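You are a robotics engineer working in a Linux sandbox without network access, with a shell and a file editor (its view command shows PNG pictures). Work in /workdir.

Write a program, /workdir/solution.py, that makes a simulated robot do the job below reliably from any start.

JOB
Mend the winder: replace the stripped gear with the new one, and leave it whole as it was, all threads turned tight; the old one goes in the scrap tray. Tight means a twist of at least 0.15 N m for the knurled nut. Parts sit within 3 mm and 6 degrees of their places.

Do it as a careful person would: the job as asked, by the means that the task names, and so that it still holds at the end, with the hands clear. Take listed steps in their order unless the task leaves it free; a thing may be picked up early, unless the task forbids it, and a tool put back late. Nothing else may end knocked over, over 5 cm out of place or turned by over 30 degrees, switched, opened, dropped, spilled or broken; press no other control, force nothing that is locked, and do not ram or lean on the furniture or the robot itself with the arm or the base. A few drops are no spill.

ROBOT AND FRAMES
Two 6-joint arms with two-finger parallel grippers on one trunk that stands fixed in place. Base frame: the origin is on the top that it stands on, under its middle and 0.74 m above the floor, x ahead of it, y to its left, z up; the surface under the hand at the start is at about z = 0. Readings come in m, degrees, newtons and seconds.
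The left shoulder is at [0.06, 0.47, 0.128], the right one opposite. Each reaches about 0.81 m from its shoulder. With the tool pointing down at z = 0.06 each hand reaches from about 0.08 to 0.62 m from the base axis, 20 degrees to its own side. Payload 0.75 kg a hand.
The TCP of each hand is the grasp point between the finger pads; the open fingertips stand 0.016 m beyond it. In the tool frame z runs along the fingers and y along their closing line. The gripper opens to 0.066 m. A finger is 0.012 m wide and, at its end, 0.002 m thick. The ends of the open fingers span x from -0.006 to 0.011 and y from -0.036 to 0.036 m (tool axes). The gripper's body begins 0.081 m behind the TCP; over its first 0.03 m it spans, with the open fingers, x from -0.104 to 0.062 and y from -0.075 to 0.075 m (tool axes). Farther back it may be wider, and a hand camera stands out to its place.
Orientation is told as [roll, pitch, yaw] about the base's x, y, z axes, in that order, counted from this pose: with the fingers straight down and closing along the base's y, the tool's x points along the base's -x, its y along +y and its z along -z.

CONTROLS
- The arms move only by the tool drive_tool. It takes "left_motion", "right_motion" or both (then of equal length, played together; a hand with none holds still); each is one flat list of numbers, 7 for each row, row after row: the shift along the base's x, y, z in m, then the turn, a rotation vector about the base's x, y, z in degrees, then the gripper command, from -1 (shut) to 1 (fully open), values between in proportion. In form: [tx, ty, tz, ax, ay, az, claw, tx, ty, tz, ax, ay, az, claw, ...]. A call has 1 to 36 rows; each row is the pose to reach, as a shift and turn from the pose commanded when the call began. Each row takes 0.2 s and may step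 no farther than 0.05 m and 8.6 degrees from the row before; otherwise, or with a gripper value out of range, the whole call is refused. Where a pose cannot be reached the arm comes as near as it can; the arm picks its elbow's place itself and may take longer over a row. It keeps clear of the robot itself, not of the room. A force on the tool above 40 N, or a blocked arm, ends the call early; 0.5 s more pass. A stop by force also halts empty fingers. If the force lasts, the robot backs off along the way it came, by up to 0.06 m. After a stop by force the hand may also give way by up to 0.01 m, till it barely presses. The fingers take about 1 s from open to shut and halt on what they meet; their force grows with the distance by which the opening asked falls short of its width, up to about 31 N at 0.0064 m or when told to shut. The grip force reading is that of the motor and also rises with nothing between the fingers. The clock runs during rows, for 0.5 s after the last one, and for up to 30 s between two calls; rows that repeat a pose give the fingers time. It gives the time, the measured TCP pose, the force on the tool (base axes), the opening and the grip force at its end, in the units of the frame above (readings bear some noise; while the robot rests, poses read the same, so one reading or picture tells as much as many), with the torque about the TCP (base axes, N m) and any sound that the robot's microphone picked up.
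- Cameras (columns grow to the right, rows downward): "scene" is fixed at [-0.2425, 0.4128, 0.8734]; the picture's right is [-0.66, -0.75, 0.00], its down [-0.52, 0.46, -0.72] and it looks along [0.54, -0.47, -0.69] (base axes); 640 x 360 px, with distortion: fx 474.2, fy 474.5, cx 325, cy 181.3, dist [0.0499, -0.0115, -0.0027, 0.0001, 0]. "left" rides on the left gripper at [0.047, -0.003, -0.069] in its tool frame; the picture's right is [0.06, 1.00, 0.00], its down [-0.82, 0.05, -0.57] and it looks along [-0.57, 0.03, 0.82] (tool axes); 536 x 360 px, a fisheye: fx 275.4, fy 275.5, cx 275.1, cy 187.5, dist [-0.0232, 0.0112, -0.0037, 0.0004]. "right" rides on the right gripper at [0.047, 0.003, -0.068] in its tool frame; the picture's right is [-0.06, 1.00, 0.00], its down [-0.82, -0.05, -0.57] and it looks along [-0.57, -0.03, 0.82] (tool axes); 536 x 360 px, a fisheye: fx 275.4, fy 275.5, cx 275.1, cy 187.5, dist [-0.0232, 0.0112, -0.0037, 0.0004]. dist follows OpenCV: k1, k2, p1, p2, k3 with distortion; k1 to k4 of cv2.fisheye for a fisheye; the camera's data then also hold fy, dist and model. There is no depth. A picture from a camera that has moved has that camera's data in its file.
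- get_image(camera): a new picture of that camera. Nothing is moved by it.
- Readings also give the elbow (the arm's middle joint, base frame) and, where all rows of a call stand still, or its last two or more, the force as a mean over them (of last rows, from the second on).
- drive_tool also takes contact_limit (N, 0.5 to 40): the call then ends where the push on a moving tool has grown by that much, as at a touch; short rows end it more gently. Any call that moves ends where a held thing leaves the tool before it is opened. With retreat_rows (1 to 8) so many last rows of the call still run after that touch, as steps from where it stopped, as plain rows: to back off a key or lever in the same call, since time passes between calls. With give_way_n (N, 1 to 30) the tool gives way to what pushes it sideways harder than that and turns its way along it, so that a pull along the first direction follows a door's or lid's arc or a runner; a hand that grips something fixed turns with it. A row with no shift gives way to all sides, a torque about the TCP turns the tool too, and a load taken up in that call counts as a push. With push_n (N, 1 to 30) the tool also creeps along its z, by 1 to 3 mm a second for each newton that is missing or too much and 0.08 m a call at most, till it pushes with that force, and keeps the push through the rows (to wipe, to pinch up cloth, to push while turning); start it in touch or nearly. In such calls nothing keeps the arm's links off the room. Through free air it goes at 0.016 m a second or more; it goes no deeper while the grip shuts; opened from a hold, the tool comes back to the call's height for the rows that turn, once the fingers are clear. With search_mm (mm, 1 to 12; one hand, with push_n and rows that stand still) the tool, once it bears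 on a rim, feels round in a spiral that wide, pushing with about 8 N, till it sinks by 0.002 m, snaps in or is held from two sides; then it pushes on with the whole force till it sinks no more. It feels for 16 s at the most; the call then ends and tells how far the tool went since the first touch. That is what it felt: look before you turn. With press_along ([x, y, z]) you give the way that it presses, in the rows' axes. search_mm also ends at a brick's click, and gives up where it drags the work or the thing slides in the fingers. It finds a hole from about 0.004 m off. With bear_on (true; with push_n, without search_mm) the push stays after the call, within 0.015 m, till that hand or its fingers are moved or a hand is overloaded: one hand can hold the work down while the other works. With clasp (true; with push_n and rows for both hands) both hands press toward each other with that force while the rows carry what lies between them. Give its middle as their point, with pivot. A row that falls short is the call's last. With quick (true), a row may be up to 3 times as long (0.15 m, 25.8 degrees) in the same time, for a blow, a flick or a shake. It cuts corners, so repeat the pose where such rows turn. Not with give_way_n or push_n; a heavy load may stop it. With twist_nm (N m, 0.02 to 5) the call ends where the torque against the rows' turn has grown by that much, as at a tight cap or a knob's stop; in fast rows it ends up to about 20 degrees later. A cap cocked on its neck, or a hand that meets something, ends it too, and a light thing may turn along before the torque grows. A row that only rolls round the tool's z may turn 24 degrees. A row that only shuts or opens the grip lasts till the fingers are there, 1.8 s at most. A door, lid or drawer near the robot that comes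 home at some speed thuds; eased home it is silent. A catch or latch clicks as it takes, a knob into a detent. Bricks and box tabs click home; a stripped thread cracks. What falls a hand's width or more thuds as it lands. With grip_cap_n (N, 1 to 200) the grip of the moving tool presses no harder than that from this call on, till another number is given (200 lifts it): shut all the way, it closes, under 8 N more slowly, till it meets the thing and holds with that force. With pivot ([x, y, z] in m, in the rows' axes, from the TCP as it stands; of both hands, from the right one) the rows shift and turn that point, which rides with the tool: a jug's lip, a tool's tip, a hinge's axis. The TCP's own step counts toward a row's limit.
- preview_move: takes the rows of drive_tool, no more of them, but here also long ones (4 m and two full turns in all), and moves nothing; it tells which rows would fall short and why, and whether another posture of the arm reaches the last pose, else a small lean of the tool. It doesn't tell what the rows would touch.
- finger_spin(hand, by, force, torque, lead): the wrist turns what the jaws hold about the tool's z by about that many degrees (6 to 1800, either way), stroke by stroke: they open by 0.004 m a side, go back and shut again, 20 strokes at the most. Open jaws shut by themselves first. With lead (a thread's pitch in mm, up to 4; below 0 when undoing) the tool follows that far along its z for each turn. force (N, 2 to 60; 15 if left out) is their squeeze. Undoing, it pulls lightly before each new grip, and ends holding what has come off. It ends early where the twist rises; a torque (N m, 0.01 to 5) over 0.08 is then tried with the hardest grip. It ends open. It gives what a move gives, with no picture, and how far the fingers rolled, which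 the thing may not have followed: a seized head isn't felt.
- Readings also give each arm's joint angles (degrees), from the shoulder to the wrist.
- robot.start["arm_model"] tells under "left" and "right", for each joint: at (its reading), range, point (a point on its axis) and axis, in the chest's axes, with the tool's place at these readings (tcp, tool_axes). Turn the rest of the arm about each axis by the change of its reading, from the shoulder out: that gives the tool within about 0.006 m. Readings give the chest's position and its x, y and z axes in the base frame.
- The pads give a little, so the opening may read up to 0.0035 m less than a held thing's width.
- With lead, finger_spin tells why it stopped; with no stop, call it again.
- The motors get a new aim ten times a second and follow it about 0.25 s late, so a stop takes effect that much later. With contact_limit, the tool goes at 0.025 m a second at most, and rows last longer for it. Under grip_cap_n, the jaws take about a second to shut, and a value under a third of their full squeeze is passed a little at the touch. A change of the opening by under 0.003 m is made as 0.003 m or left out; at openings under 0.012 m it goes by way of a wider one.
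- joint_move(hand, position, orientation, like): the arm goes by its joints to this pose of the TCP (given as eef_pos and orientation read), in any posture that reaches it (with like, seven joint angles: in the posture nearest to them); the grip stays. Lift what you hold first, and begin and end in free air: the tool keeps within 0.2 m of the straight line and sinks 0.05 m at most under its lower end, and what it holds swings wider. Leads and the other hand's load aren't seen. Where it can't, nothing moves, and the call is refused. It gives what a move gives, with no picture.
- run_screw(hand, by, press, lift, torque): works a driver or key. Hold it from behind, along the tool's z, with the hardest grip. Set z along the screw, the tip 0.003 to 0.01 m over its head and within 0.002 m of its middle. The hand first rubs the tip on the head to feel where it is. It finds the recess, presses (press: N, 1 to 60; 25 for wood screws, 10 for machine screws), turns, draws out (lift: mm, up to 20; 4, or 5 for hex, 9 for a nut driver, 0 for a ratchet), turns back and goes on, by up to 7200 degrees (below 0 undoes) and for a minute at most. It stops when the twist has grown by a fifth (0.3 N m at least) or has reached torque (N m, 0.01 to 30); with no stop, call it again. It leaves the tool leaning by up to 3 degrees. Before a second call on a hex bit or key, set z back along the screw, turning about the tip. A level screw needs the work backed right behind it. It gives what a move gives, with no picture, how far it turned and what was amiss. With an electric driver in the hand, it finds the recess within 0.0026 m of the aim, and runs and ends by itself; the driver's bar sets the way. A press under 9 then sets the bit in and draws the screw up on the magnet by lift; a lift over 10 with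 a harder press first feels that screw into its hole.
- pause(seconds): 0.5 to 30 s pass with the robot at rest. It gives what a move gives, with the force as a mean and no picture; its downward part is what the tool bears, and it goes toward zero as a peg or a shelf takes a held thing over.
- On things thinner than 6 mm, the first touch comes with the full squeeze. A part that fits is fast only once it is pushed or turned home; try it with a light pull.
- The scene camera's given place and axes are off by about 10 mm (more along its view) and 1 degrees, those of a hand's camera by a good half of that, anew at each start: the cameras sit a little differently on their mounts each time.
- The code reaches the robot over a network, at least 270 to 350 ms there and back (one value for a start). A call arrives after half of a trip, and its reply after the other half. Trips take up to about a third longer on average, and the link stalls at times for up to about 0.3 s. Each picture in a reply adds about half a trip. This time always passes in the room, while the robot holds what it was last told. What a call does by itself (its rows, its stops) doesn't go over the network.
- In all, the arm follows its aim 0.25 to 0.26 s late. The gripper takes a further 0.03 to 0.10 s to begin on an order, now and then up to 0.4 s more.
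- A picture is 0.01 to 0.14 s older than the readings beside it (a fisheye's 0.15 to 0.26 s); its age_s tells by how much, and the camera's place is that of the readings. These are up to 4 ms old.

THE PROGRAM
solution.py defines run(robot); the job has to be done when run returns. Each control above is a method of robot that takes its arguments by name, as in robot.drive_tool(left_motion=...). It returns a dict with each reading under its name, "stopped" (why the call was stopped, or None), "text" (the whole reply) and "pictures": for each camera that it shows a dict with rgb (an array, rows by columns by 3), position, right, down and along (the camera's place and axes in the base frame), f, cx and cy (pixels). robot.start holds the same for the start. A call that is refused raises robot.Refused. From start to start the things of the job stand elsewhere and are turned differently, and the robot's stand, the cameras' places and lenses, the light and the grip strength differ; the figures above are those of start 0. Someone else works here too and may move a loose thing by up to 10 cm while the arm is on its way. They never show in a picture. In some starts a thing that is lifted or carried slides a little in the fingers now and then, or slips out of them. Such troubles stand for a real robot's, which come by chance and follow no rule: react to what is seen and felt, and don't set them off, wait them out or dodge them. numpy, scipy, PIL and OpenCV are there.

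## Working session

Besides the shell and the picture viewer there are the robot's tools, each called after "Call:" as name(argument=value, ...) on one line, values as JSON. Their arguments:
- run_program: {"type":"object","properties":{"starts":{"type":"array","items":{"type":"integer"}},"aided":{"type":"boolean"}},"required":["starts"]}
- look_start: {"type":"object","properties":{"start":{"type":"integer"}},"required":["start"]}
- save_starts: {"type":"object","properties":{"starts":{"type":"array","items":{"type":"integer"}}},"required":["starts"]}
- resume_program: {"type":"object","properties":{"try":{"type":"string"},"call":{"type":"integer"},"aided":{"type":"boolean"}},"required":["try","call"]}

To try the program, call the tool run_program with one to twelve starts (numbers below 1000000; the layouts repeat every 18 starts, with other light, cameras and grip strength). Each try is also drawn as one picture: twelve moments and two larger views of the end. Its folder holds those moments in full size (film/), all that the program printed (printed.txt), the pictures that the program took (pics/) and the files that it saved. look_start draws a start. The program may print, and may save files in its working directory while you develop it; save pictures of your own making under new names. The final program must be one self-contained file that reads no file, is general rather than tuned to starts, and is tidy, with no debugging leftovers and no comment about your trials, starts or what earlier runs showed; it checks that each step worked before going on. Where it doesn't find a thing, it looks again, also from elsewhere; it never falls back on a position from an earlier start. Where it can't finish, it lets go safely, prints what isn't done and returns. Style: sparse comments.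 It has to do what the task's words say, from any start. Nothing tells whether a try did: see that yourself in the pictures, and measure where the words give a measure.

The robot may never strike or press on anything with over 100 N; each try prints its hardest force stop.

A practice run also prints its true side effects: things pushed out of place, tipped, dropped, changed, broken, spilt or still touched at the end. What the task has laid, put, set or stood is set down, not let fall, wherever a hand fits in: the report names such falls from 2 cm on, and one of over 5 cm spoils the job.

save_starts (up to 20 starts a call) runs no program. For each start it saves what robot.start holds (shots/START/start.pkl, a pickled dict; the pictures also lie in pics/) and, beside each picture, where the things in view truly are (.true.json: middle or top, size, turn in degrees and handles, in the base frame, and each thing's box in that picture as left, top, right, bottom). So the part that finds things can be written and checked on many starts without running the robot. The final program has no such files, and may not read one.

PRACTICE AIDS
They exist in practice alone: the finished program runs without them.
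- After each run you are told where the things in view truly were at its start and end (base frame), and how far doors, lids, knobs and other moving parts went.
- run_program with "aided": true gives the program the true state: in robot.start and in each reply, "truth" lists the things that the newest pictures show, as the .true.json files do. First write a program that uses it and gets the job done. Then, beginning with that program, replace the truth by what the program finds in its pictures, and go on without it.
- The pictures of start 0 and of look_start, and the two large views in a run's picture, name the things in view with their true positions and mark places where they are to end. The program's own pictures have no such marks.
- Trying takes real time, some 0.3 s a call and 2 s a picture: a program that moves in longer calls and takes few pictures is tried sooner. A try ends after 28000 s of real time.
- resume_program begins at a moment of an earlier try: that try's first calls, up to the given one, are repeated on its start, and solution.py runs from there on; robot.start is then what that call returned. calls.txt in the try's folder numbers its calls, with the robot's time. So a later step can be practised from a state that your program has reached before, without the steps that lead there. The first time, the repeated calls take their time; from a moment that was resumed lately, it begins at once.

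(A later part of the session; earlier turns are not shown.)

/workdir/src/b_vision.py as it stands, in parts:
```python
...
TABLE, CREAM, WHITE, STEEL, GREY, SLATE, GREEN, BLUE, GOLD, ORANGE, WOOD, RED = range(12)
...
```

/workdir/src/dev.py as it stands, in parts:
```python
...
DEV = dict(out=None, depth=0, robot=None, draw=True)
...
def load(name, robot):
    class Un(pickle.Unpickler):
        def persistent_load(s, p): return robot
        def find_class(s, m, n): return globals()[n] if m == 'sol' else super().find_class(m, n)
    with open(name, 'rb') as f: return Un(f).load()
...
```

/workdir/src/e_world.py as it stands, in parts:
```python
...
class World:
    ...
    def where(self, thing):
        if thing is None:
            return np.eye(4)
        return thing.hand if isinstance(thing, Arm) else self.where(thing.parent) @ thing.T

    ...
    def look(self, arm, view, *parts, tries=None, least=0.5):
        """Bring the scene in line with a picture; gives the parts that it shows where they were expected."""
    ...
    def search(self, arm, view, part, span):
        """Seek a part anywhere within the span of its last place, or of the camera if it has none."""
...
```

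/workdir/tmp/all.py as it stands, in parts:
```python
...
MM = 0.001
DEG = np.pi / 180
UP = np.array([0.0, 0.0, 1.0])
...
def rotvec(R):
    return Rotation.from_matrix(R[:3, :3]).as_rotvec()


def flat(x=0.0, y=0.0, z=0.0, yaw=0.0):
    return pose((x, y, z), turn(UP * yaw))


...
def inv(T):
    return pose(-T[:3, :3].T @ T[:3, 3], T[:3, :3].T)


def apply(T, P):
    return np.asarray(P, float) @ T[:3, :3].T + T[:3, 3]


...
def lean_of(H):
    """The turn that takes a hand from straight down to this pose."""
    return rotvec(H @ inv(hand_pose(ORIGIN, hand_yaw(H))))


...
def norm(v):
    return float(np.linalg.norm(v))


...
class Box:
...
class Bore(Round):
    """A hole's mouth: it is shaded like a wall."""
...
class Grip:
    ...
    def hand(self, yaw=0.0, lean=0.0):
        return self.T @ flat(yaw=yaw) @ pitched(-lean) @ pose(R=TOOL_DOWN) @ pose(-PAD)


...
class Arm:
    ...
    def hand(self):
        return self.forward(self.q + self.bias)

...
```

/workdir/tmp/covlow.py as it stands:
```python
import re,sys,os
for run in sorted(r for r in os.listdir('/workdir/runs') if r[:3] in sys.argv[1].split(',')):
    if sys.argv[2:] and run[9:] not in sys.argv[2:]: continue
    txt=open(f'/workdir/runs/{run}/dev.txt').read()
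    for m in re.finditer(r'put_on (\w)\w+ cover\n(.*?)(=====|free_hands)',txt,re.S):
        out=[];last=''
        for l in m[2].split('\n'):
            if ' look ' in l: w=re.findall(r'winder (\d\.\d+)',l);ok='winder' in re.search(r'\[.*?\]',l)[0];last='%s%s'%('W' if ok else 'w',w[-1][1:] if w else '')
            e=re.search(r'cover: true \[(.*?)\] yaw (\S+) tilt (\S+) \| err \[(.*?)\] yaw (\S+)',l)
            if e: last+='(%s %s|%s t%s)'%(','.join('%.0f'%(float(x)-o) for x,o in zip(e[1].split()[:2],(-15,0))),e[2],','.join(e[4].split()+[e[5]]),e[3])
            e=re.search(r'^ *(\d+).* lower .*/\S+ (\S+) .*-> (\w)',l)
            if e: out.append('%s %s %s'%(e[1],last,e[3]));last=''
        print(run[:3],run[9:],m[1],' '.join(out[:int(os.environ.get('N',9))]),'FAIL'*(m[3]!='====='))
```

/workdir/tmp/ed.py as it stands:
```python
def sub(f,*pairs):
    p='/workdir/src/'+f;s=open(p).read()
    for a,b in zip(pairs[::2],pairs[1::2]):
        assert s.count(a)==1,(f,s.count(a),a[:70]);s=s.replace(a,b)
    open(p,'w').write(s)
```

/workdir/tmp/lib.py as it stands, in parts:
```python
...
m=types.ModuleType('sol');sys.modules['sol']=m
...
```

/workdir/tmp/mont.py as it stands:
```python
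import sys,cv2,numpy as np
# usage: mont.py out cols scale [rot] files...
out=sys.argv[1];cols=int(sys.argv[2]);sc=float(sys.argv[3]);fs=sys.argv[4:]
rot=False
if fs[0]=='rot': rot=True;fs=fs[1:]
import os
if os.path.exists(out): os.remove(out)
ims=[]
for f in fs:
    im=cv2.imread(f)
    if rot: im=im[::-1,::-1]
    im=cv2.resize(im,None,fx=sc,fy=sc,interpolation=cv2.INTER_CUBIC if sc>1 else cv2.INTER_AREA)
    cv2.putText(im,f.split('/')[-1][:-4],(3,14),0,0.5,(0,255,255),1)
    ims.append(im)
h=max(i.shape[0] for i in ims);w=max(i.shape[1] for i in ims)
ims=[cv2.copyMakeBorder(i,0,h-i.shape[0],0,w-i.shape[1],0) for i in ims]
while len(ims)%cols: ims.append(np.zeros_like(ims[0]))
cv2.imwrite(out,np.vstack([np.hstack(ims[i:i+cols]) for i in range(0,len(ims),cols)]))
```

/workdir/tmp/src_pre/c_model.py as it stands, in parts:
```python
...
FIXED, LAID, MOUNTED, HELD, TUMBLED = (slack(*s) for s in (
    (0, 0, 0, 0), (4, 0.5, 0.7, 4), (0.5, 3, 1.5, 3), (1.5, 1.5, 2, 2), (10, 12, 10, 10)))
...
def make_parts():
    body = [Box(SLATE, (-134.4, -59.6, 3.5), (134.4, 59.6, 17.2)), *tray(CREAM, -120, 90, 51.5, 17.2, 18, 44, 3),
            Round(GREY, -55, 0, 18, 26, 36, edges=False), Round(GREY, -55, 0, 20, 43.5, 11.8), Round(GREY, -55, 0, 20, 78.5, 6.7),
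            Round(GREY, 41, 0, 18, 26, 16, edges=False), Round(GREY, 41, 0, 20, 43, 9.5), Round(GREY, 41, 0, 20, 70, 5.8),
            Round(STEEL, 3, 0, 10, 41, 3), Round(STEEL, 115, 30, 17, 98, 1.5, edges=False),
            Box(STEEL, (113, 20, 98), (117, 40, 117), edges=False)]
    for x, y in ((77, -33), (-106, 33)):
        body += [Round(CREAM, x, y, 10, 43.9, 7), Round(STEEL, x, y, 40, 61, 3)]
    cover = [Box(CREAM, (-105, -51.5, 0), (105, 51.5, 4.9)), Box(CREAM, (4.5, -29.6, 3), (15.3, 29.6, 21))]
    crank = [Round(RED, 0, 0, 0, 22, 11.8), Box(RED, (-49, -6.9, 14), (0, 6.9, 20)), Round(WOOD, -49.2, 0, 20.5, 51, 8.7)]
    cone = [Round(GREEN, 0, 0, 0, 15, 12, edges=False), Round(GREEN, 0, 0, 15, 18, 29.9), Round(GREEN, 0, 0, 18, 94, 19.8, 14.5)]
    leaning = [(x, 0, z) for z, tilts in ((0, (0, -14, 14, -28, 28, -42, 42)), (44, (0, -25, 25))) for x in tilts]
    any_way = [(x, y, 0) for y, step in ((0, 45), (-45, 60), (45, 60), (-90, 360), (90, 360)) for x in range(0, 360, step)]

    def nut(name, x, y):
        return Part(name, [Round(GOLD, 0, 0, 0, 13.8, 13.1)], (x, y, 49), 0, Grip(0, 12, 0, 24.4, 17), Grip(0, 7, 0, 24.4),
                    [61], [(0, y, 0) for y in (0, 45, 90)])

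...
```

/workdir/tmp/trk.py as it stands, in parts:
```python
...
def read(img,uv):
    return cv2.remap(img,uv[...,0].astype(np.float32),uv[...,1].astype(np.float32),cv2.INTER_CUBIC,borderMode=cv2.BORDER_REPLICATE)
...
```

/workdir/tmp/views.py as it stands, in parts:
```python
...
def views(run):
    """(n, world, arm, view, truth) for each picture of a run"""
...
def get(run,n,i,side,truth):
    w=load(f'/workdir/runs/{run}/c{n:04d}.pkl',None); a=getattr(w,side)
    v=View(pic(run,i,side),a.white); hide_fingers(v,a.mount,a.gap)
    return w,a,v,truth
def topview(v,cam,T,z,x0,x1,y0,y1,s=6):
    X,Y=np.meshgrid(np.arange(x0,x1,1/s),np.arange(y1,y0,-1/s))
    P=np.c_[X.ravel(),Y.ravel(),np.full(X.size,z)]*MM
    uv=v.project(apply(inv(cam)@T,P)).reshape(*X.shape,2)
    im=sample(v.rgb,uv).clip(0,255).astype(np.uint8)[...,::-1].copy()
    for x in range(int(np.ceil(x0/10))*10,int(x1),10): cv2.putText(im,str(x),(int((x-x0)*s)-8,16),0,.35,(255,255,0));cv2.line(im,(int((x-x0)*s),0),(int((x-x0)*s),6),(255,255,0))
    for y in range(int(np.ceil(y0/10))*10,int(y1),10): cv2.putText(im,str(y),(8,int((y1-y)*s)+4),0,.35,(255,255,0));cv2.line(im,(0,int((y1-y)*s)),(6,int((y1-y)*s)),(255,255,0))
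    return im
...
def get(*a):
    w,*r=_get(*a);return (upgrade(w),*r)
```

View /workdir/tmp/m.png

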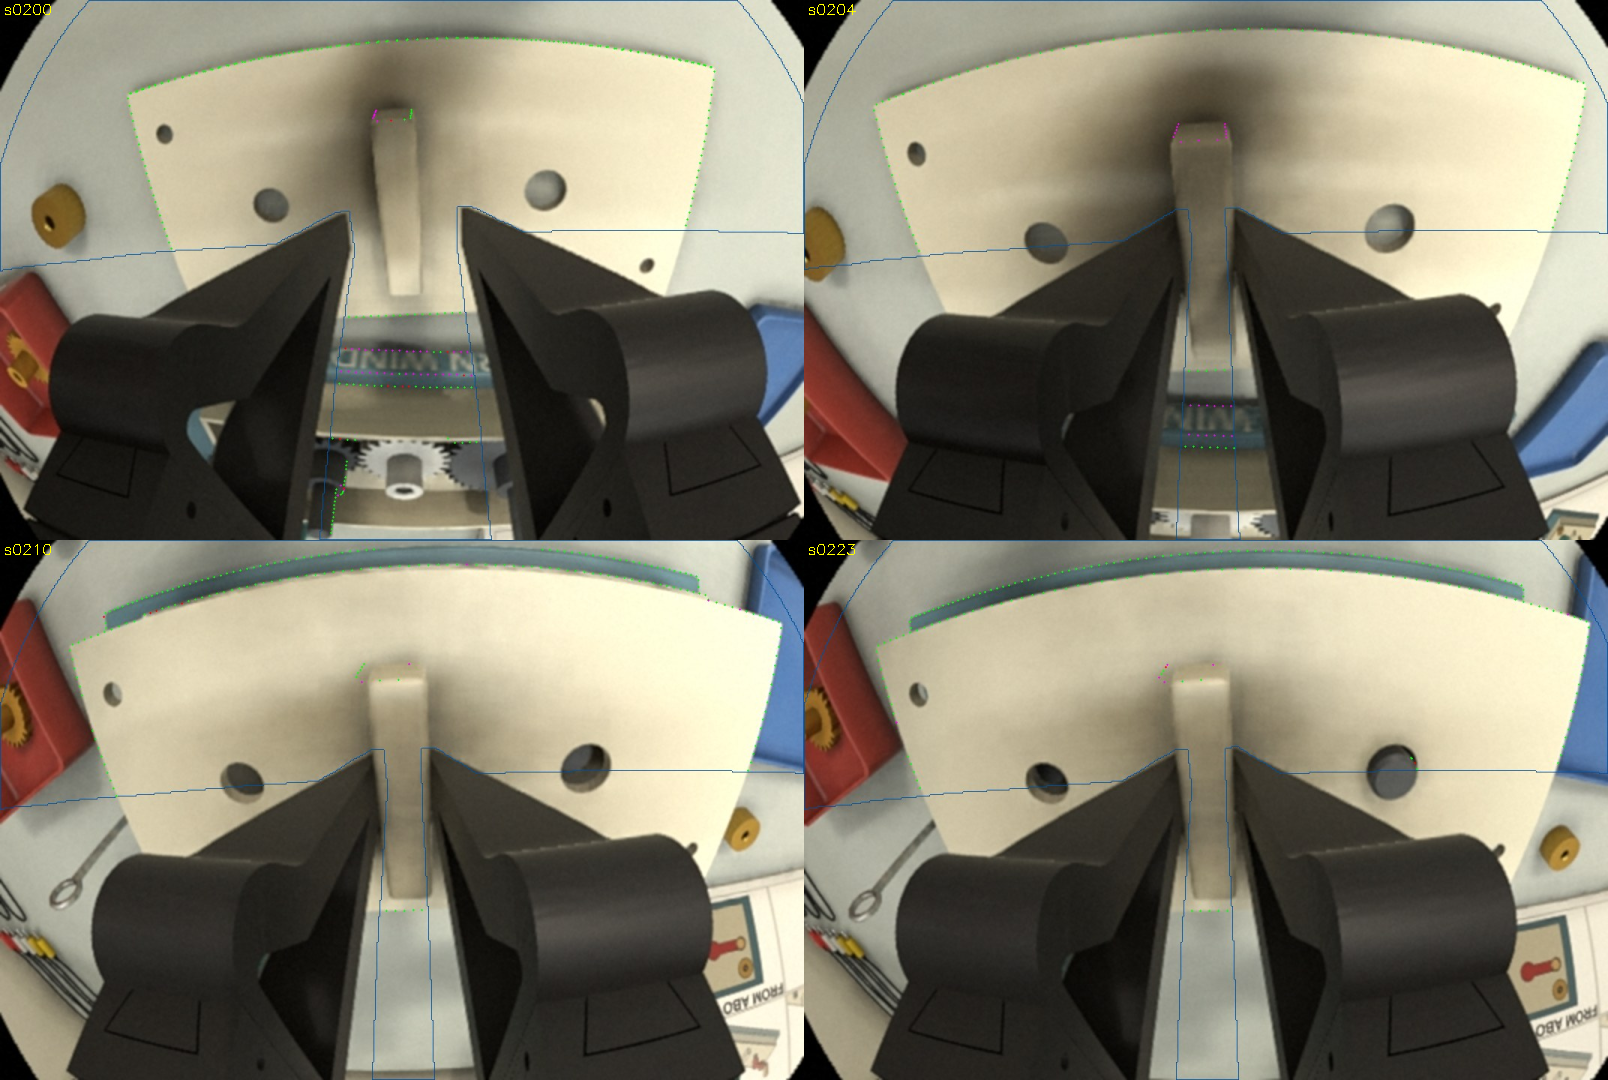

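```bash
cd /workdir; export PYTHONPATH=$PYTHONPATH:tmp; cat tmp/lib.py; cat > tmp/covtilt.py <<'E'
from views import *
import re
class R0: n=0;clock=0;truth=None;winder=None
DEV['robot']=R0
for run in sorted(r for r in os.listdir('runs') if r[:3] in sys.argv[1].split(',')):
    V=views(run);rows=[]
    for n in sorted(V):
        w=load(f'runs/{run}/c{n:04d}.pkl',None)
        if not isinstance(w.cover.parent,Arm): continue
        w,a,v,truth=get(*V[n])
        for q in w.parts: q.__dict__.setdefault('spins',0)
        tw=next((t for t in truth if t['name']=='yarn winder'),None);tc=next((t for t in truth if t['name']=='gear cover'),None)
        if not tw or not tc: continue
        b=apply(inv(flat(*tw['centre'][:2],0,tw['yaw']*DEG)),tc['centre'])
        if abs(b[1])>.01 or b[2]<.07: continue
        seen=w.look(a,v,w.cover)
        T=inv(w.winder.T)@w.where(w.cover);c=apply(T,UP*.0105);e=(c-b)/MM
        lean=rotvec(T)[:2]/DEG
        pred=lean+np.array([e[1],-e[0]])/(b[2]/MM-10-17)/DEG
        side=np.sign((inv(w.winder.T)@a.hand@a.mount)[1,3])
        rows.append('%d%s z%.0f e%.1f,%.1f l%.1f,%.1f |%.1f p%.1f t%s'%(n,'' if w.winder in seen else '?',b[2]/MM,*e[:2],*lean,norm(lean),norm(pred),tc['tilt']))
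        if len(rows)>4: break
    print(run[9:],a.side[0],side,'j',np.round(a.q/DEG)[3:],' ; '.join(rows),flush=True)
E
python tmp/covtilt.py 018
```

```text
import glob,pickle,sys,types,json,os,numpy as np
src=''.join(open(f).read() for f in sorted(glob.glob(os.environ.get('SRC','/workdir/src')+'/[a-z]_*.py')))+open('/workdir/src/dev.py').read()
m=types.ModuleType('sol');sys.modules['sol']=m
open('/workdir/tmp/all.py','w').write(src)
exec(compile(src,'/workdir/tmp/all.py','exec'),m.__dict__)
globals().update({k:v for k,v in m.__dict__.items() if not k.startswith('__')})
class Fake:
    def __init__(s,n): s.start=pickle.load(open(f'/workdir/shots/{n}/start.pkl','rb')); s.Refused=RuntimeError
def pic(run,n,side):
    j=json.load(open(f'/workdir/runs/{run}/pics/{n:03d}_{side}.json'))
    j['rgb']=cv2.imread(f'/workdir/runs/{run}/pics/{n:03d}_{side}.png')[...,::-1]
    return j
44 r -1.0 j [-2. 66. 66.] 124 z97 e0.3,0.9 l-0.4,-0.4 |0.5 p0.7 t0 ; 191? z103 e1.0,0.7 l-0.1,-0.7 |0.7 p1.4 t1 ; 193 z92 e0.5,0.5 l0.0,-0.6 |0.6 p1.1 t1 ; 196 z83 e-0.1,1.0 l0.0,-0.6 |0.6 p1.2 t1 ; 199 z74 e-0.9,0.7 l0.2,-1.0 |1.1 p1.1 t1
47 r -1.0 j [-1. 79. 62.] 125 z96 e0.7,0.2 l-0.1,0.1 |0.2 p0.4 t0 ; 208 z102 e3.2,-0.3 l0.2,1.6 |1.6 p0.8 t0 ; 210 z91 e4.1,-0.0 l-0.0,-0.2 |0.2 p3.9 t2 ; 215 z92 e4.0,0.3 l0.2,1.3 |1.3 p2.2 t1 ; 219 z92 e4.2,-0.1 l-0.5,1.9 |2.0 p2.0 t1
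49 r -1.0 j [-3. 73. 82.] 120 z95 e0.8,0.9 l-0.2,-0.1 |0.2 p0.9 t0 ; 189 z104 e2.2,-0.1 l0.1,0.1 |0.2 p1.5 t1 ; 191 z92 e3.3,0.2 l0.1,-0.2 |0.2 p3.1 t1 ; 196 z90 e2.6,-0.3 l0.1,2.5 |2.5 p0.2 t2 ; 200 z83 e2.3,-0.3 l0.1,-0.5 |0.5 p2.9 t1
50 r -1.0 j [ 1. 81. 61.] 132 z95 e1.8,-0.7 l0.1,1.3 |1.3 p0.5 t0 ; 208 z102 e2.5,-1.1 l0.6,1.0 |1.1 p1.0 t1 ; 210 z91 e2.1,-0.3 l0.0,-0.2 |0.2 p2.0 t2 ; 215 z93 e3.2,-0.2 l-0.5,1.7 |1.8 p1.3 t1 ; 219 z85 e3.0,-0.6 l-0.3,-0.2 |0.3 p3.3 t2
52 r -1.0 j [  1.  75. 101.] 131 z96 e0.5,0.4 l0.1,-0.0 |0.1 p0.6 t0 ; 202 z102 e2.4,0.6 l0.1,1.4 |1.4 p0.7 t0 ; 204 z91 e1.3,0.6 l0.1,-0.8 |0.8 p2.0 t2 ; 207 z83 e3.0,0.4 l-0.0,0.8 |0.8 p2.3 t1 ; 211 z75 e3.3,0.1 l0.5,-0.3 |0.6 p4.3 t2
55 r -1.0 j [ 2. 75. 67.] 129? z96 e0.3,0.7 l-0.2,0.1 |0.2 p0.4 t0 ; 200? z100 e0.3,1.4 l-0.4,-0.5 |0.6 p1.0 t1 ; 202? z90 e1.0,1.4 l0.2,0.2 |0.3 p1.7 t0 ; 206 z83 e-0.1,2.1 l-0.1,-0.4 |0.4 p2.1 t1 ; 210 z72 e-1.0,1.4 l0.2,0.5 |0.6 p2.6 t0
60 r -1.0 j [ 0. 73. 53.] 130 z95 e2.8,-0.4 l-0.0,0.8 |0.8 p1.6 t0 ; 202 z103 e-1.3,-1.6 l0.7,-0.8 |1.1 p0.5 t1 ; 204 z89 e-0.2,0.6 l-0.7,-0.1 |0.7 p0.2 t1 ; 208 z84 e-1.1,0.6 l-1.4,-0.2 |1.4 p1.2 t1 ; 212 z74 e0.3,0.6 l-0.5,0.3 |0.6 p0.2 t1
61 r -1.0 j [-0. 79. 73.] 141 z97 e1.6,0.2 l-0.2,0.5 |0.5 p0.8 t0 ; 250? z101 e8.6,-0.9 l-0.0,0.1 |0.1 p6.6 t1 ; 252 z90 e0.7,0.4 l0.2,0.2 |0.3 p0.7 t0 ; 254 z91 e1.0,0.1 l-0.1,-0.0 |0.1 p0.9 t1 ; 259 z92 e0.9,0.5 l-0.2,2.1 |2.1 p1.3 t2
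63 l -1.0 j [  3.  73. -82.] 131 z96 e-0.1,0.7 l-0.0,0.4 |0.4 p0.7 t0 ; 210 z101 e0.1,0.4 l0.2,0.4 |0.5 p0.7 t0 ; 212 z91 e1.2,-0.6 l0.1,1.1 |1.1 p0.4 t1 ; 215 z85 e1.2,-0.6 l0.3,0.4 |0.5 p0.9 t0 ; 219 z74 e2.4,-0.4 l0.5,1.4 |1.4 p1.5 t0Traceback (most recent call last):
  File "/workdir/tmp/covtilt.py", line 8, in <module>
    w=load(f'runs/{run}/c{n:04d}.pkl',None)
  File "/workdir/tmp/all.py", line 1882, in load
    with open(name, 'rb') as f: return Un(f).load()
         ~~~~^^^^^^^^^^^^
FileNotFoundError: [Errno 2] No such file or directory: 'runs/018_start66/c0010.pkl'
```

```bash
cd /workdir; export PYTHONPATH=$PYTHONPATH:tmp; cat > tmp/covtilt2.py <<'E'
from views import *
import re
class R0: n=0;clock=0;truth=None;winder=None
DEV['robot']=R0
run=sys.argv[1];V=views(run)
for n in sorted(V):
    if not int(sys.argv[2])<=n<=int(sys.argv[3]): continue
    w,a,v,truth=get(*V[n])
    for q in w.parts: q.__dict__.setdefault('spins',0)
    tw=next((t for t in truth if t['name']=='yarn winder'),None);tc=next((t for t in truth if t['name']=='gear cover'),None)
    def show():
        T=inv(w.winder.T)@w.where(w.cover);c=apply(T,UP*.0105)
        b=apply(inv(flat(*tw['centre'][:2],0,tw['yaw']*DEG)),tc['centre']) if tw and tc else c
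        return 'e %s lean %s hand %s bias %s W %s'%((c-b)/MM,rotvec(T)[:2]/DEG,(lean_of(inv(w.winder.T)@a.hand)/DEG)[:2],a.bias/DEG,w.winder.T[:2,3]/MM)
    s=show();seen=w.look(a,v,w.cover)
    print(n,a.side[0],'q',a.q/DEG,'t',tc and tc['tilt'],'\n    ',s,'\n    ',show(),[p.name for p in seen])
E
python tmp/covtilt2.py 018_start47 198 216;python tmp/covtilt2.py 018_start50 198 216
```

```text
199 r q [34.5 25.  88.8 -0.9 66.4 31.2] t 0 
     e [-0.6  2.9 -0.5] lean [-0.   0.2] hand [-0.1  0. ] bias [-0.6  0.2 -0.4  1.   0.1  2.8] W [290.5 -66.3] 
     e [ 0.   2.1 -0.5] lean [-0.1  0.4] hand [0.1 0. ] bias [-0.6  0.2 -0.5  0.9  0.1  2.8] W [290.6 -66.3] ['cover']
201 r q [34.3 27.4 91.5 -0.4 61.4 30.4] t 0 
     e [ 0.   2.1 -0.5] lean [-0.1  0.4] hand [-0.4  0.2] bias [-0.6  0.2 -0.5  0.9  0.1  2.8] W [290.6 -66.3] 
     e [ 1.5  1.6 -0.5] lean [0.1 0.9] hand [-0.4 -0.1] bias [-0.4  0.3 -0.7  0.7  0.4  2.9] W [290.6 -66.2] ['cover']
204 r q [33.8 26.9 92.1  0.3 60.5 29.6] t 0 
     e [-0.7  1.5 -0.5] lean [0.1 0.9] hand [-0.1  1. ] bias [-0.4  0.3 -0.7  0.7  0.4  2.9] W [290.6 -66.2] 
     e [-0.3  1.6 -0.3] lean [0. 0.] hand [-0.1  1. ] bias [-0.4  0.3 -0.7  0.7  0.4  2.9] W [290.6 -66.2] ['cover']
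206 r q [33.8 25.9 91.2  0.3 62.5 29.6] t 0 
     e [-0.8  0.7 -0.5] lean [0.  0.1] hand [-0.1  1. ] bias [-0.4  0.3 -0.7  0.7  0.4  2.9] W [290.6 -66.2] 
     e [-0.8  0.7 -0.5] lean [-0.   0.1] hand [-0.1  1. ] bias [-0.4  0.3 -0.7  0.7  0.4  2.9] W [290.6 -66.2] ['cover']
208 r q [60.8 23.4 79.4 -0.3 76.4 61.6] t 0 
     e [-0.4 -0.6 -0.8] lean [ 0.1 -0.1] hand [0.  0.8] bias [-0.4  0.3 -0.7  0.7  0.4  2.9] W [290.6 -66.2] 
     e [ 3.2 -0.3  0.1] lean [0.2 1.6] hand [0.1 0.9] bias [-0.4  0.2 -0.7  0.7  0.5  2.9] W [290.6 -66.2] ['cover', 'winder']
210 r q [61.  25.4 78.2 -0.8 77.6 61.9] t 2 
     e [ 4.3 -0.1  0.4] lean [-0.2 -0.4] hand [-0.3 -1.2] bias [-0.4  0.2 -0.7  0.7  0.5  2.9] W [290.6 -66.2] 
     e [ 4.1 -0.   0.5] lean [-0.  -0.2] hand [-0.2 -1.1] bias [-0.4  0.2 -0.7  0.6  0.3  2.9] W [290.8 -66. ] ['winder', 'cover']
215 r q [61.  25.4 78.3 -0.5 77.3 61.9] t 1 
     e [ 3.4  0.4 -0.6] lean [-0.2  0.2] hand [-0.4 -0.6] bias [-0.4  0.2 -0.7  0.6  0.3  2.9] W [290.8 -66. ] 
     e [ 4.   0.3 -0.5] lean [0.2 1.3] hand [-0.4 -0.7] bias [-0.4  0.2 -0.7  0.6  0.3  2.9] W [290.9 -65.5] ['winder', 'cover']
200 r q [ 71.7  16.1 102.7   2.   63.3  71.1] t 0 
     e [-1.5 -1.4 -0.2] lean [-0.1 -0.1] hand [-0.3  0. ] bias [ 0.6  1.2 -1.7 -1.7 -1.5  1.3] W [318.1 -83.3] 
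     e [-0.9 -2.  -0. ] lean [-0.2  0.3] hand [-0.2  0.2] bias [ 0.9  1.1 -2.1 -1.7 -1.3  1.2] W [318.5 -83.3] ['cover', 'winder']
202 r q [ 71.2  19.  105.6   2.   57.5  69.9] t 0 
     e [-0.9 -2.  -0. ] lean [-0.2  0.3] hand [-0.1  0.2] bias [ 0.9  1.1 -2.1 -1.7 -1.3  1.2] W [318.5 -83.3] 
     e [-0.8 -2.  -0. ] lean [-0.2  0.1] hand [-0.1  0.3] bias [ 1.   1.  -2.  -1.7 -1.3  1.2] W [318.6 -83.3] ['cover', 'winder']
204 r q [ 71.2  19.  105.5   2.   57.5  69.9] t 0 
     e [-1.4 -1.4 -0.1] lean [-0.2  0.2] hand [-0.1  0.4] bias [ 0.9  1.1 -2.1 -1.7 -1.4  1.2] W [318.4 -83.4] 
     e [-1.3 -1.5  0. ] lean [-0.2  0.2] hand [-0.1  0.4] bias [ 0.9  1.1 -2.1 -1.7 -1.4  1.2] W [318.4 -83.4] ['cover']
206 r q [ 71.2  17.8 104.5   1.9  59.9  69.8] t 0 
     e [-1.6 -1.1  0.1] lean [-0.1  0.1] hand [-0.1  0.2] bias [ 0.9  1.1 -2.1 -1.7 -1.4  1.2] W [318.4 -83.4] 
     e [-1.1 -0.8  0.1] lean [-0.1  0.1] hand [-0.1  0.2] bias [ 0.9  1.1 -2.1 -1.6 -1.4  1.1] W [318.1 -83.4] ['cover', 'winder']
208 r q [55.4 22.9 80.2  1.6 79.6 60.1] t 1 
     e [ 2.7 -1.  -0.1] lean [-0.1 -0.5] hand [-0.1 -0.4] bias [ 0.9  1.1 -2.1 -1.6 -1.4  1.1] W [318.1 -83.4] 
     e [ 2.5 -1.1  0. ] lean [0.6 1. ] hand [ 0.5 -0.2] bias [ 1.2  1.1 -2.2 -2.1 -1.7  1.4] W [318.  -84.1] ['cover', 'winder']
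210 r q [55.6 24.7 79.5  1.6 79.5 60.8] t 2 
     e [1.3 0.4 0. ] lean [0.1 0.1] hand [ 0.  -1.1] bias [ 1.2  1.1 -2.2 -2.1 -1.7  1.4] W [318.  -84.1] 
     e [ 2.1 -0.3 -0.7] lean [ 0.  -0.2] hand [-0.1 -1.4] bias [ 1.2  1.2 -2.1 -2.  -1.5  1.4] W [317.9 -84.1] ['cover', 'winder']
215 r q [55.5 24.6 79.4  2.  80.  60.6] t 1 
     e [ 2.5 -0.4 -1.3] lean [-0.5 -0.2] hand [-0.7 -1.4] bias [ 1.2  1.2 -2.1 -2.  -1.5  1.4] W [317.9 -84.1] 
     e [ 3.2 -0.2 -0.3] lean [-0.5  1.7] hand [-0.6 -1.4] bias [ 1.2  1.1 -2.1 -2.1 -1.5  1.4] W [317.8 -83.5] ['winder', 'cover']
```

```bash
cd /workdir; export PYTHONPATH=$PYTHONPATH:tmp; python tmp/mont.py tmp/m.png 1 1.3 runs/018_start47/s0206.jpg runs/018_start47/s0208.jpg
```

```text
(no output)
```

View /workdir/tmp/m.png

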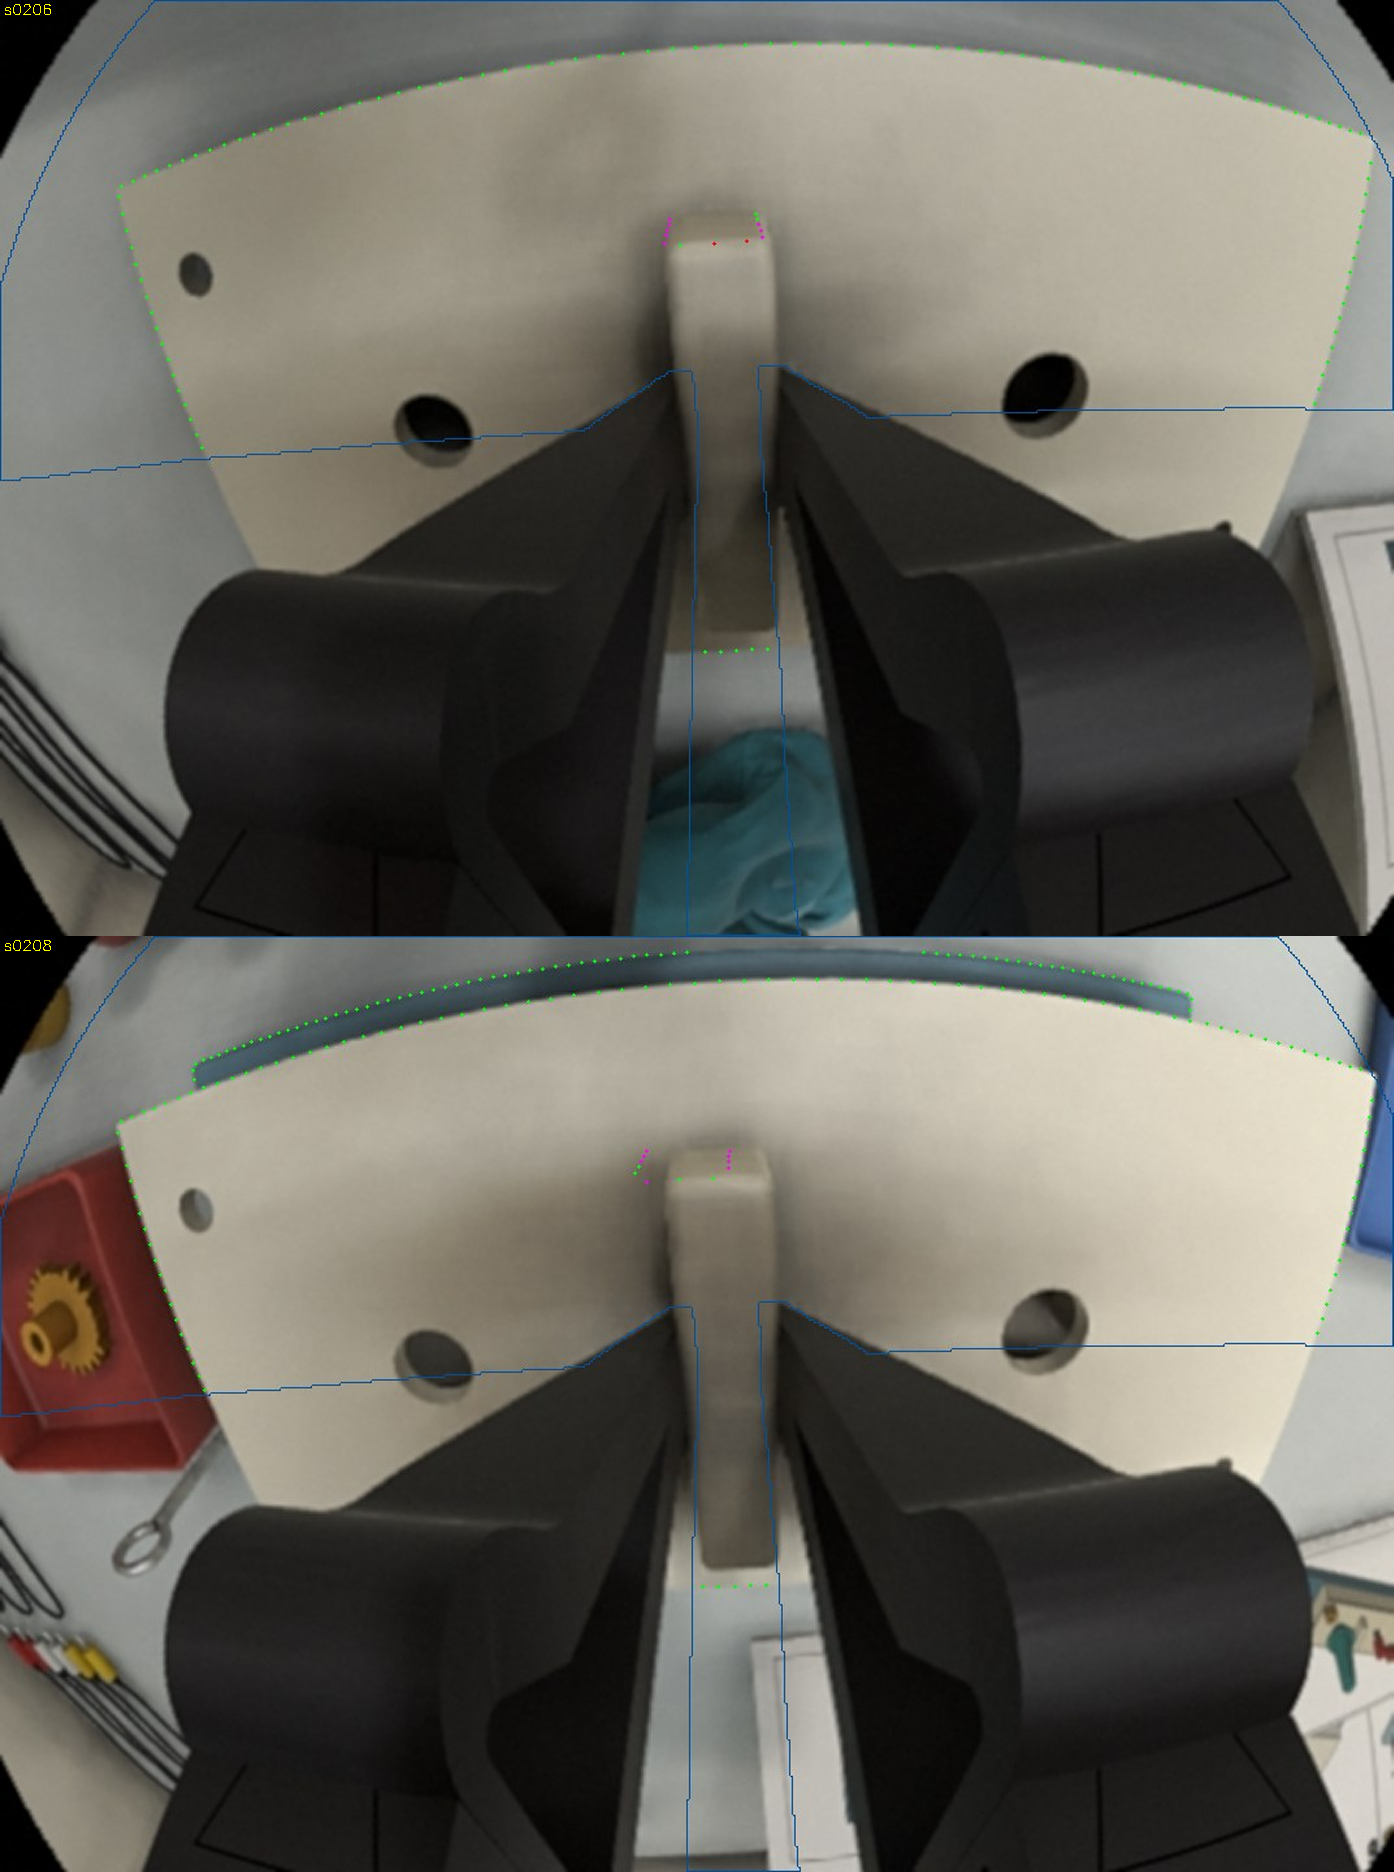

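```bash
cd /workdir; export PYTHONPATH=$PYTHONPATH:tmp; cat > tmp/covtop.py <<'E'
from views import *
ims=[]
for run,n in (('018_start47',199),('018_start50',200),('018_start44',None)):
    V=views(run)
    if n is None:
        import re
        txt=open(f'runs/{run}/dev.txt').read();n=int(re.search(r'8 fit the cover.*?(\d+) +\d+ +picture',txt,re.S)[1])
    w,a,v,truth=get(*V[n])
    for q in w.parts: q.__dict__.setdefault('spins',0)
    w.look(a,v,w.cover)
    im=topview(v,a.hand@a.mount,w.where(w.cover),4.9,-110,110,-55,55,7)
    for x,y,r in ((-40,0,8),(56,0,7),(92,-33,3.7),(-91,33,3.7)):
        for t in np.arange(0,6.28,.5): cv2.circle(im,(int((x+r*np.cos(t)+110)*7),int((55-y-r*np.sin(t))*7)),1,(0,0,255),-1)
    ims.append(im[130:660])
cv2.imwrite('tmp/m.png',np.vstack(ims))
E
python tmp/covtop.py
```

```text
(no output)
```

View /workdir/tmp/m.png

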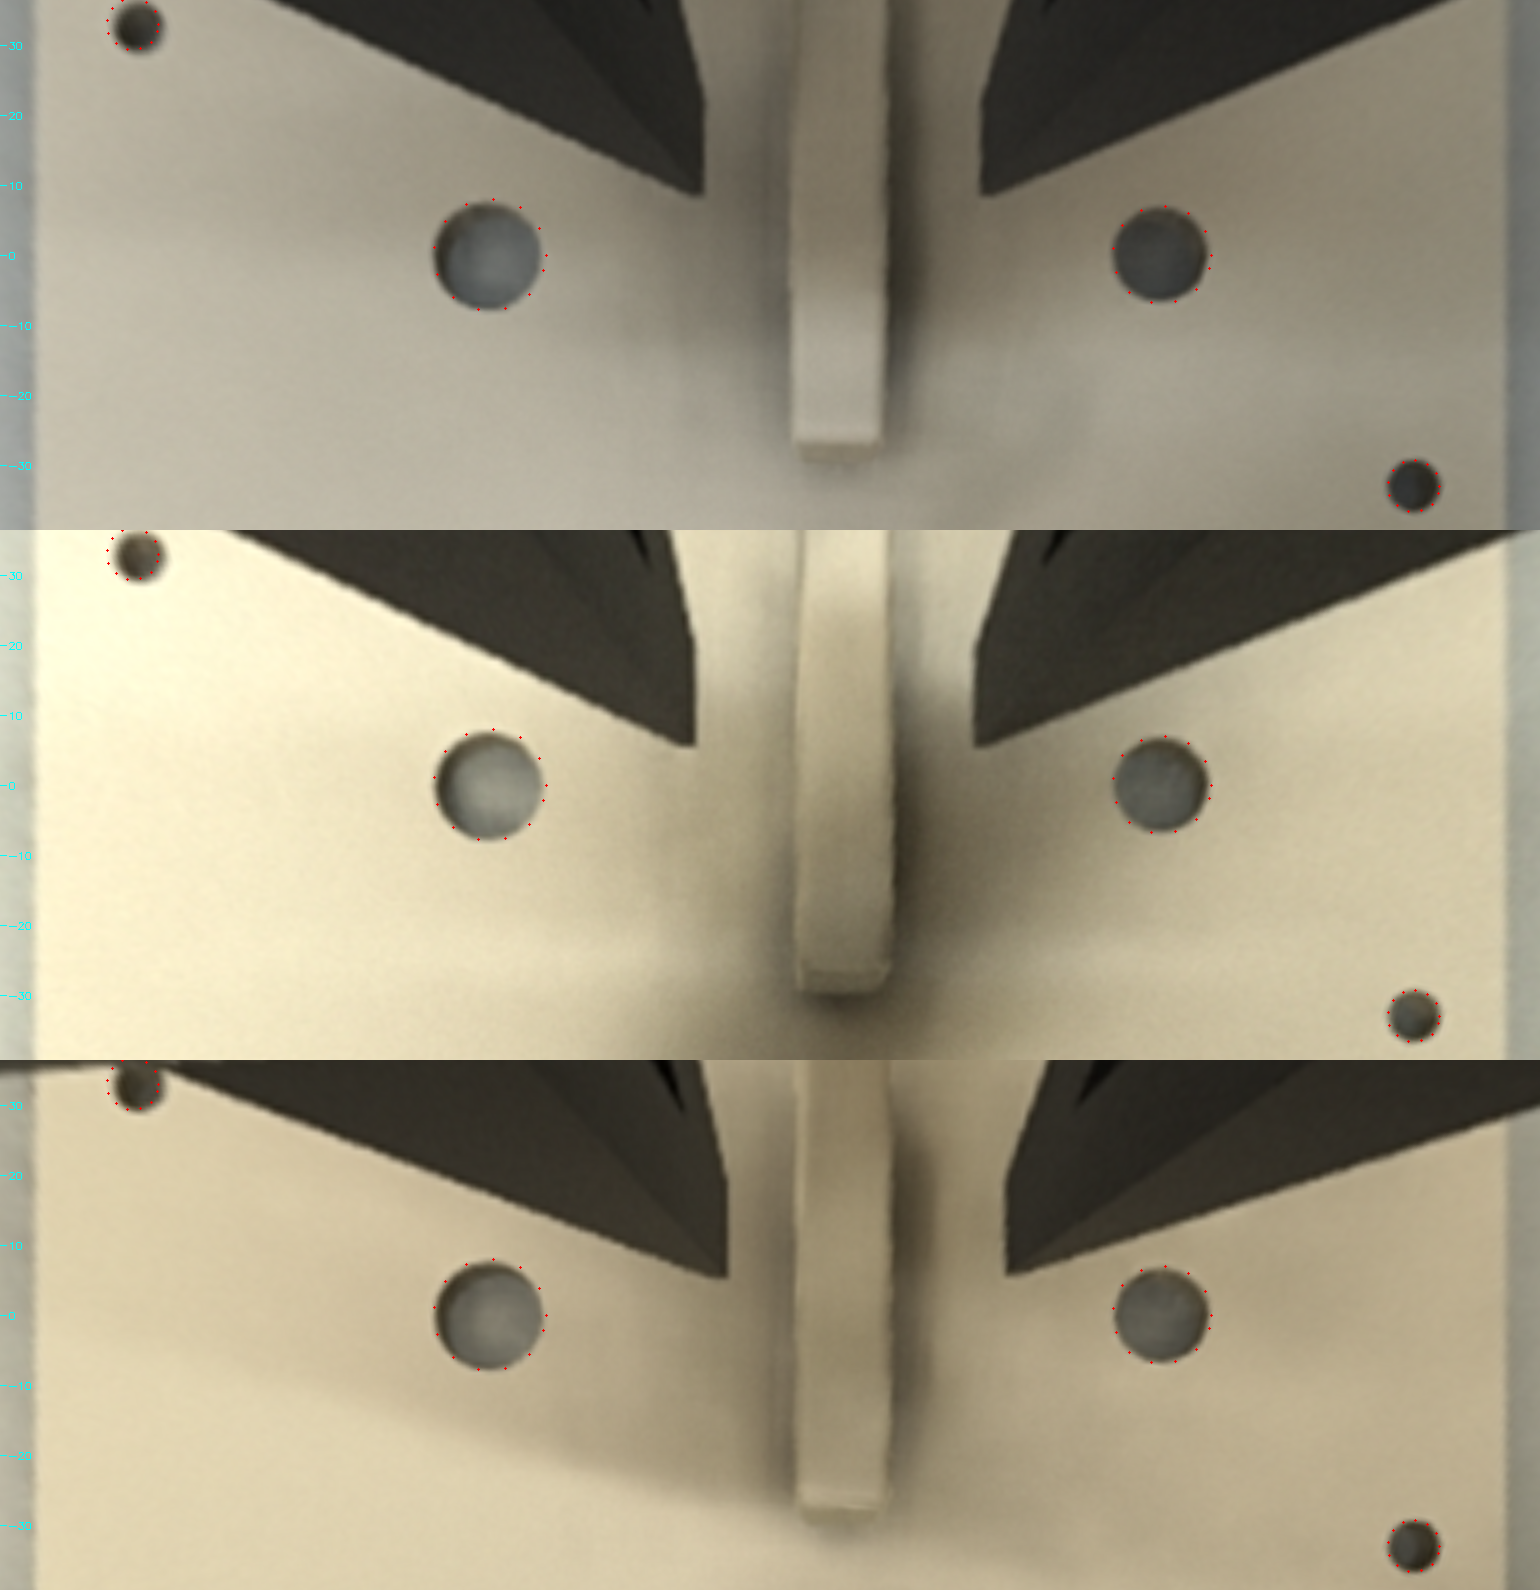

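```bash
cd /workdir; export PYTHONPATH=$PYTHONPATH:tmp; cp -r src tmp/src_018b; python - <<'E'
from ed import sub
sub('c_model.py','''    cover = [Box(CREAM, (-105, -51.5, 0), (105, 51.5, 4.9)), Box(CREAM, (4.5, -29.6, 3), (15.3, 29.6, 21))]
''','''    cover = [Box(CREAM, (-105, -51.5, 0), (105, 51.5, 4.9)), Box(CREAM, (4.5, -29.6, 3), (15.3, 29.6, 21), edges=False),
             *(Bore(CREAM, x, y, 4.9, r) for x, y, r in ((-40.1, 0, 7.7), (56, 0, 6.8), (92, -33, 3.7), (-90.6, 33, 3.7)))]
''')
E
cat > tmp/covreg.py <<'E'
"""replays the looks with the cover in hand in sequence, carrying the cover's pose in the hand"""
from views import *
class R0: n=0;clock=0;truth=None;winder=None
DEV['robot']=R0
def one(run):
    V=views(run);rows=[];T=None;E=[]
    for n in sorted(V):
        if not os.path.exists(f'runs/{run}/c{n:04d}.pkl'): continue
        w=load(f'runs/{run}/c{n:04d}.pkl',None)
        if not isinstance(w.cover.parent,Arm): T=None;continue
        w,a,v,truth=get(*V[n])
        for q in w.parts: q.__dict__.setdefault('spins',0)
        fresh=make_parts()[5];w.cover.solids=fresh.solids
        if T is not None: w.cover.T=T
        w.cover.slack=getattr(fresh,'play',HELD)
        seen=w.look(a,v,w.cover);T=w.cover.T
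        tw=next((t for t in truth if t['name']=='yarn winder'),None);tc=next((t for t in truth if t['name']=='gear cover'),None)
        if not tw or not tc: continue
        b=apply(inv(flat(*tw['centre'][:2],0,tw['yaw']*DEG)),tc['centre'])
        if abs(b[1])>.01 or b[2]<.06: continue
        e=(apply(inv(w.winder.T)@w.where(w.cover),UP*.0105)-b)/MM
        rows.append('%s%s%.1f,%.1f'%('' if w.winder in seen else '?','' if w.cover in seen else '!',*e[:2]));E.append(e)
    return run[:3]+'/'+run[9:]+' '+' '.join(rows[:14]),E
from multiprocessing import Pool
R=Pool(2).map(one,sorted(r for r in os.listdir('runs') if r[:3] in sys.argv[1].split(',')),1)
for r,_ in R: print(r)
E=np.array([e for _,E in R for e in E[:8]]);print(len(E),E.mean(0),E.std(0),np.percentile(abs(E),90,0))
E
SRC=tmp/src_018b python tmp/covreg.py 018 | tail -1;  python tmp/covreg.py 018,017
```

```text
68 [ 1.6 -0.   0.2] [1.9 1.  0.8] [4.  1.7 1.2]
017/36 -0.4,0.4 ?-1.3,0.4 -0.9,0.4 -1.2,-0.1 -0.7,0.5
017/37 ?0.7,0.1 ?2.2,0.4 ?-0.2,-0.8 ?1.0,-1.5 ?1.1,-3.5
017/38 -0.6,0.2 -0.7,0.2 -0.5,-0.3 0.8,0.1 -0.1,0.3
017/39 0.1,0.1 -0.5,-1.3 -0.7,-0.6 -0.2,-0.7 -0.2,0.1 -0.0,-0.3
017/40 0.4,0.4 -0.7,0.1 -0.0,-0.0 -0.0,0.3 1.1,0.7
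017/41 0.2,-0.3 0.4,-0.5 0.1,-0.4 0.4,-0.6 0.3,0.1
017/42 0.8,0.8 1.9,-1.8 ?1.5,-2.0 ?1.8,-3.4 ?1.9,-1.1
017/43 -0.1,0.1 1.2,0.6 0.8,0.5 0.6,0.2 0.3,0.5
017/45 ?-0.2,0.3 ?0.0,-1.1
017/48 0.9,-0.5 0.6,-0.2 0.4,-0.5 -0.1,-0.4 0.7,-1.2
017/51 -0.2,1.0 0.2,0.8 0.1,1.0 0.8,0.9 0.3,0.7 0.9,0.6 0.5,0.5
017/53 0.2,0.3 -1.5,1.0 -0.1,0.9 0.0,0.4 0.0,0.5
018/44 0.8,0.9 1.0,4.3 0.9,0.5 0.4,1.0 -0.6,0.8
018/47 -0.1,0.3 -0.7,-0.2 -0.1,0.0 -0.1,0.3 0.1,-0.1 -1.2,0.3 -0.5,-0.3 -0.8,-0.6 -0.8,0.1 0.1,0.4 -0.4,0.1 -0.5,-0.3 0.2,0.2 0.6,-0.3
018/49 0.2,0.9 1.5,-0.2 2.4,0.3 1.8,-0.3 1.7,-0.3 0.6,-0.1
018/50 -0.9,-0.7 -0.4,-1.0 -0.8,-0.3 0.3,-0.2 1.2,-0.5 1.3,-0.2 1.3,-1.0 3.0,-1.1 3.0,-0.8 3.1,-1.1 3.2,-1.1 3.3,-0.9 3.3,-1.1 3.2,-1.0
018/52 0.1,0.4 -0.3,0.7 -0.5,0.6 0.0,0.0 -0.4,0.2
018/55 ?0.0,0.7 ?-0.5,1.3 ?0.3,1.4 ?-0.6,1.1 -1.0,0.7
018/60 0.6,-0.4 -1.7,-1.6 -0.4,0.6 -1.0,0.6 -0.1,0.6
018/61 0.5,0.3 ?7.1,-0.9 -1.5,0.4 -1.5,0.2 -1.7,0.6 -0.6,0.3 0.0,0.7
018/63 -0.6,0.6 -1.4,0.6 -0.5,-0.4 -0.7,-0.2 0.3,-0.3
018/66 
018/71 ?-0.5,0.2 ?0.8,-2.5 ?1.0,-1.7 ?1.3,-1.7 ?1.4,-2.2 ?1.3,-2.0 ?1.3,-2.3 ?1.0,-1.7 ?1.2,-1.8 ?1.2,-1.9 ?1.5,-2.4 ?0.9,-1.9 ?1.6,-1.9 ?1.3,-2.1
018/82 0.5,1.0 -5.7,0.6 -0.9,-0.1 ?-0.2,0.6 -0.9,1.0 -0.9,1.3
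128 [ 0.2 -0.   0.2] [1.2 1.  0.7] [1.5 1.5 1.1]
```

```bash
cd /workdir; export PYTHONPATH=$PYTHONPATH:tmp; python tmp/covlow.py 018 71 82 44 55| cut -c1-100; ls runs/018_start71/s02[01]* runs/018_start82/s0{19,20}*; python tmp/mont.py tmp/m.png 2 0.7 runs/018_start71/s0208.jpg runs/018_start71/s0210.jpg runs/018_start44/s0191.jpg runs/018_start55/s0202.jpg runs/018_start82/s0200.jpg runs/018_start82/s0202.jpg
```

```text
018 44 r 194 W.00(-1,-1 -1|0.5,0.5,0.1,0.8 t1) T 197 W.96(-1,-1 0|-0.1,1.,0.7,0.1 t1) T 200 W.94(1,-
018 55 r 204 w(-2,-1 0|1.,1.4,1.6,0.1 t0) T 208 W.53(-0,-1 0|-0.1,2.1,1.1,-0.3 t1) T 211 W.53(1,-1 0
018 71 r 212 w(-1,1 0|1.2,-1.7,-0.3,-0.0 t1) T 216 w(-1,2 0|1.5,-1.7,-1.2,-0.1 t3) F 224 w(-2,4 0|1.
018 71 r 276 w(-2,2 0|1.3,-2.2,-0.6,-0.1 t1) T 279 w(-1,2 1|0.9,-1.9,-1.6,-0.7 t1) T 283 w(-1,1 1|2.
018 82 r 204 w(-0,-1 0|0.7,0.5,-1.5,-0.0 t1) T 208 W.93(-1,-1 0|-0.,0.9,0.2,-0.1 t0) T 211 W.95(-0,-
runs/018_start71/s0200.jpg
runs/018_start71/s0202.jpg
runs/018_start71/s0204.jpg
runs/018_start71/s0206.jpg
runs/018_start71/s0208.jpg
runs/018_start71/s0210.jpg
runs/018_start71/s0214.jpg
runs/018_start71/s0218.jpg
runs/018_start82/s0191.jpg
runs/018_start82/s0193.jpg
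runs/018_start82/s0195.jpg
runs/018_start82/s0197.jpg
runs/018_start82/s0199.jpg
runs/018_start82/s0201.jpg
runs/018_start82/s0203.jpg
runs/018_start82/s0206.jpg[ WARN:0@0.037] global loadsave.cpp:275 findDecoder imread_('runs/018_start82/s0200.jpg'): can't open/read file: check file path/integrity
Traceback (most recent call last):
  File "/workdir/tmp/mont.py", line 12, in <module>
    im=cv2.resize(im,None,fx=sc,fy=sc,interpolation=cv2.INTER_CUBIC if sc>1 else cv2.INTER_AREA)
cv2.error: OpenCV(4.12.0) /io/opencv/modules/imgproc/src/resize.cpp:4208: error: (-215:Assertion failed) !ssize.empty() in function 'resize'
```

View /workdir/tmp/m.png

```text
The path /workdir/tmp/m.png does not exist. Please provide a valid path.
```

```bash
cd /workdir; export PYTHONPATH=$PYTHONPATH:tmp; python tmp/mont.py tmp/m.png 2 0.7 runs/018_start71/s0208.jpg runs/018_start71/s0210.jpg runs/018_start44/s0191.jpg runs/018_start55/s0202.jpg runs/018_start82/s0199.jpg runs/018_start82/s0201.jpg
```

```text
(no output)
```

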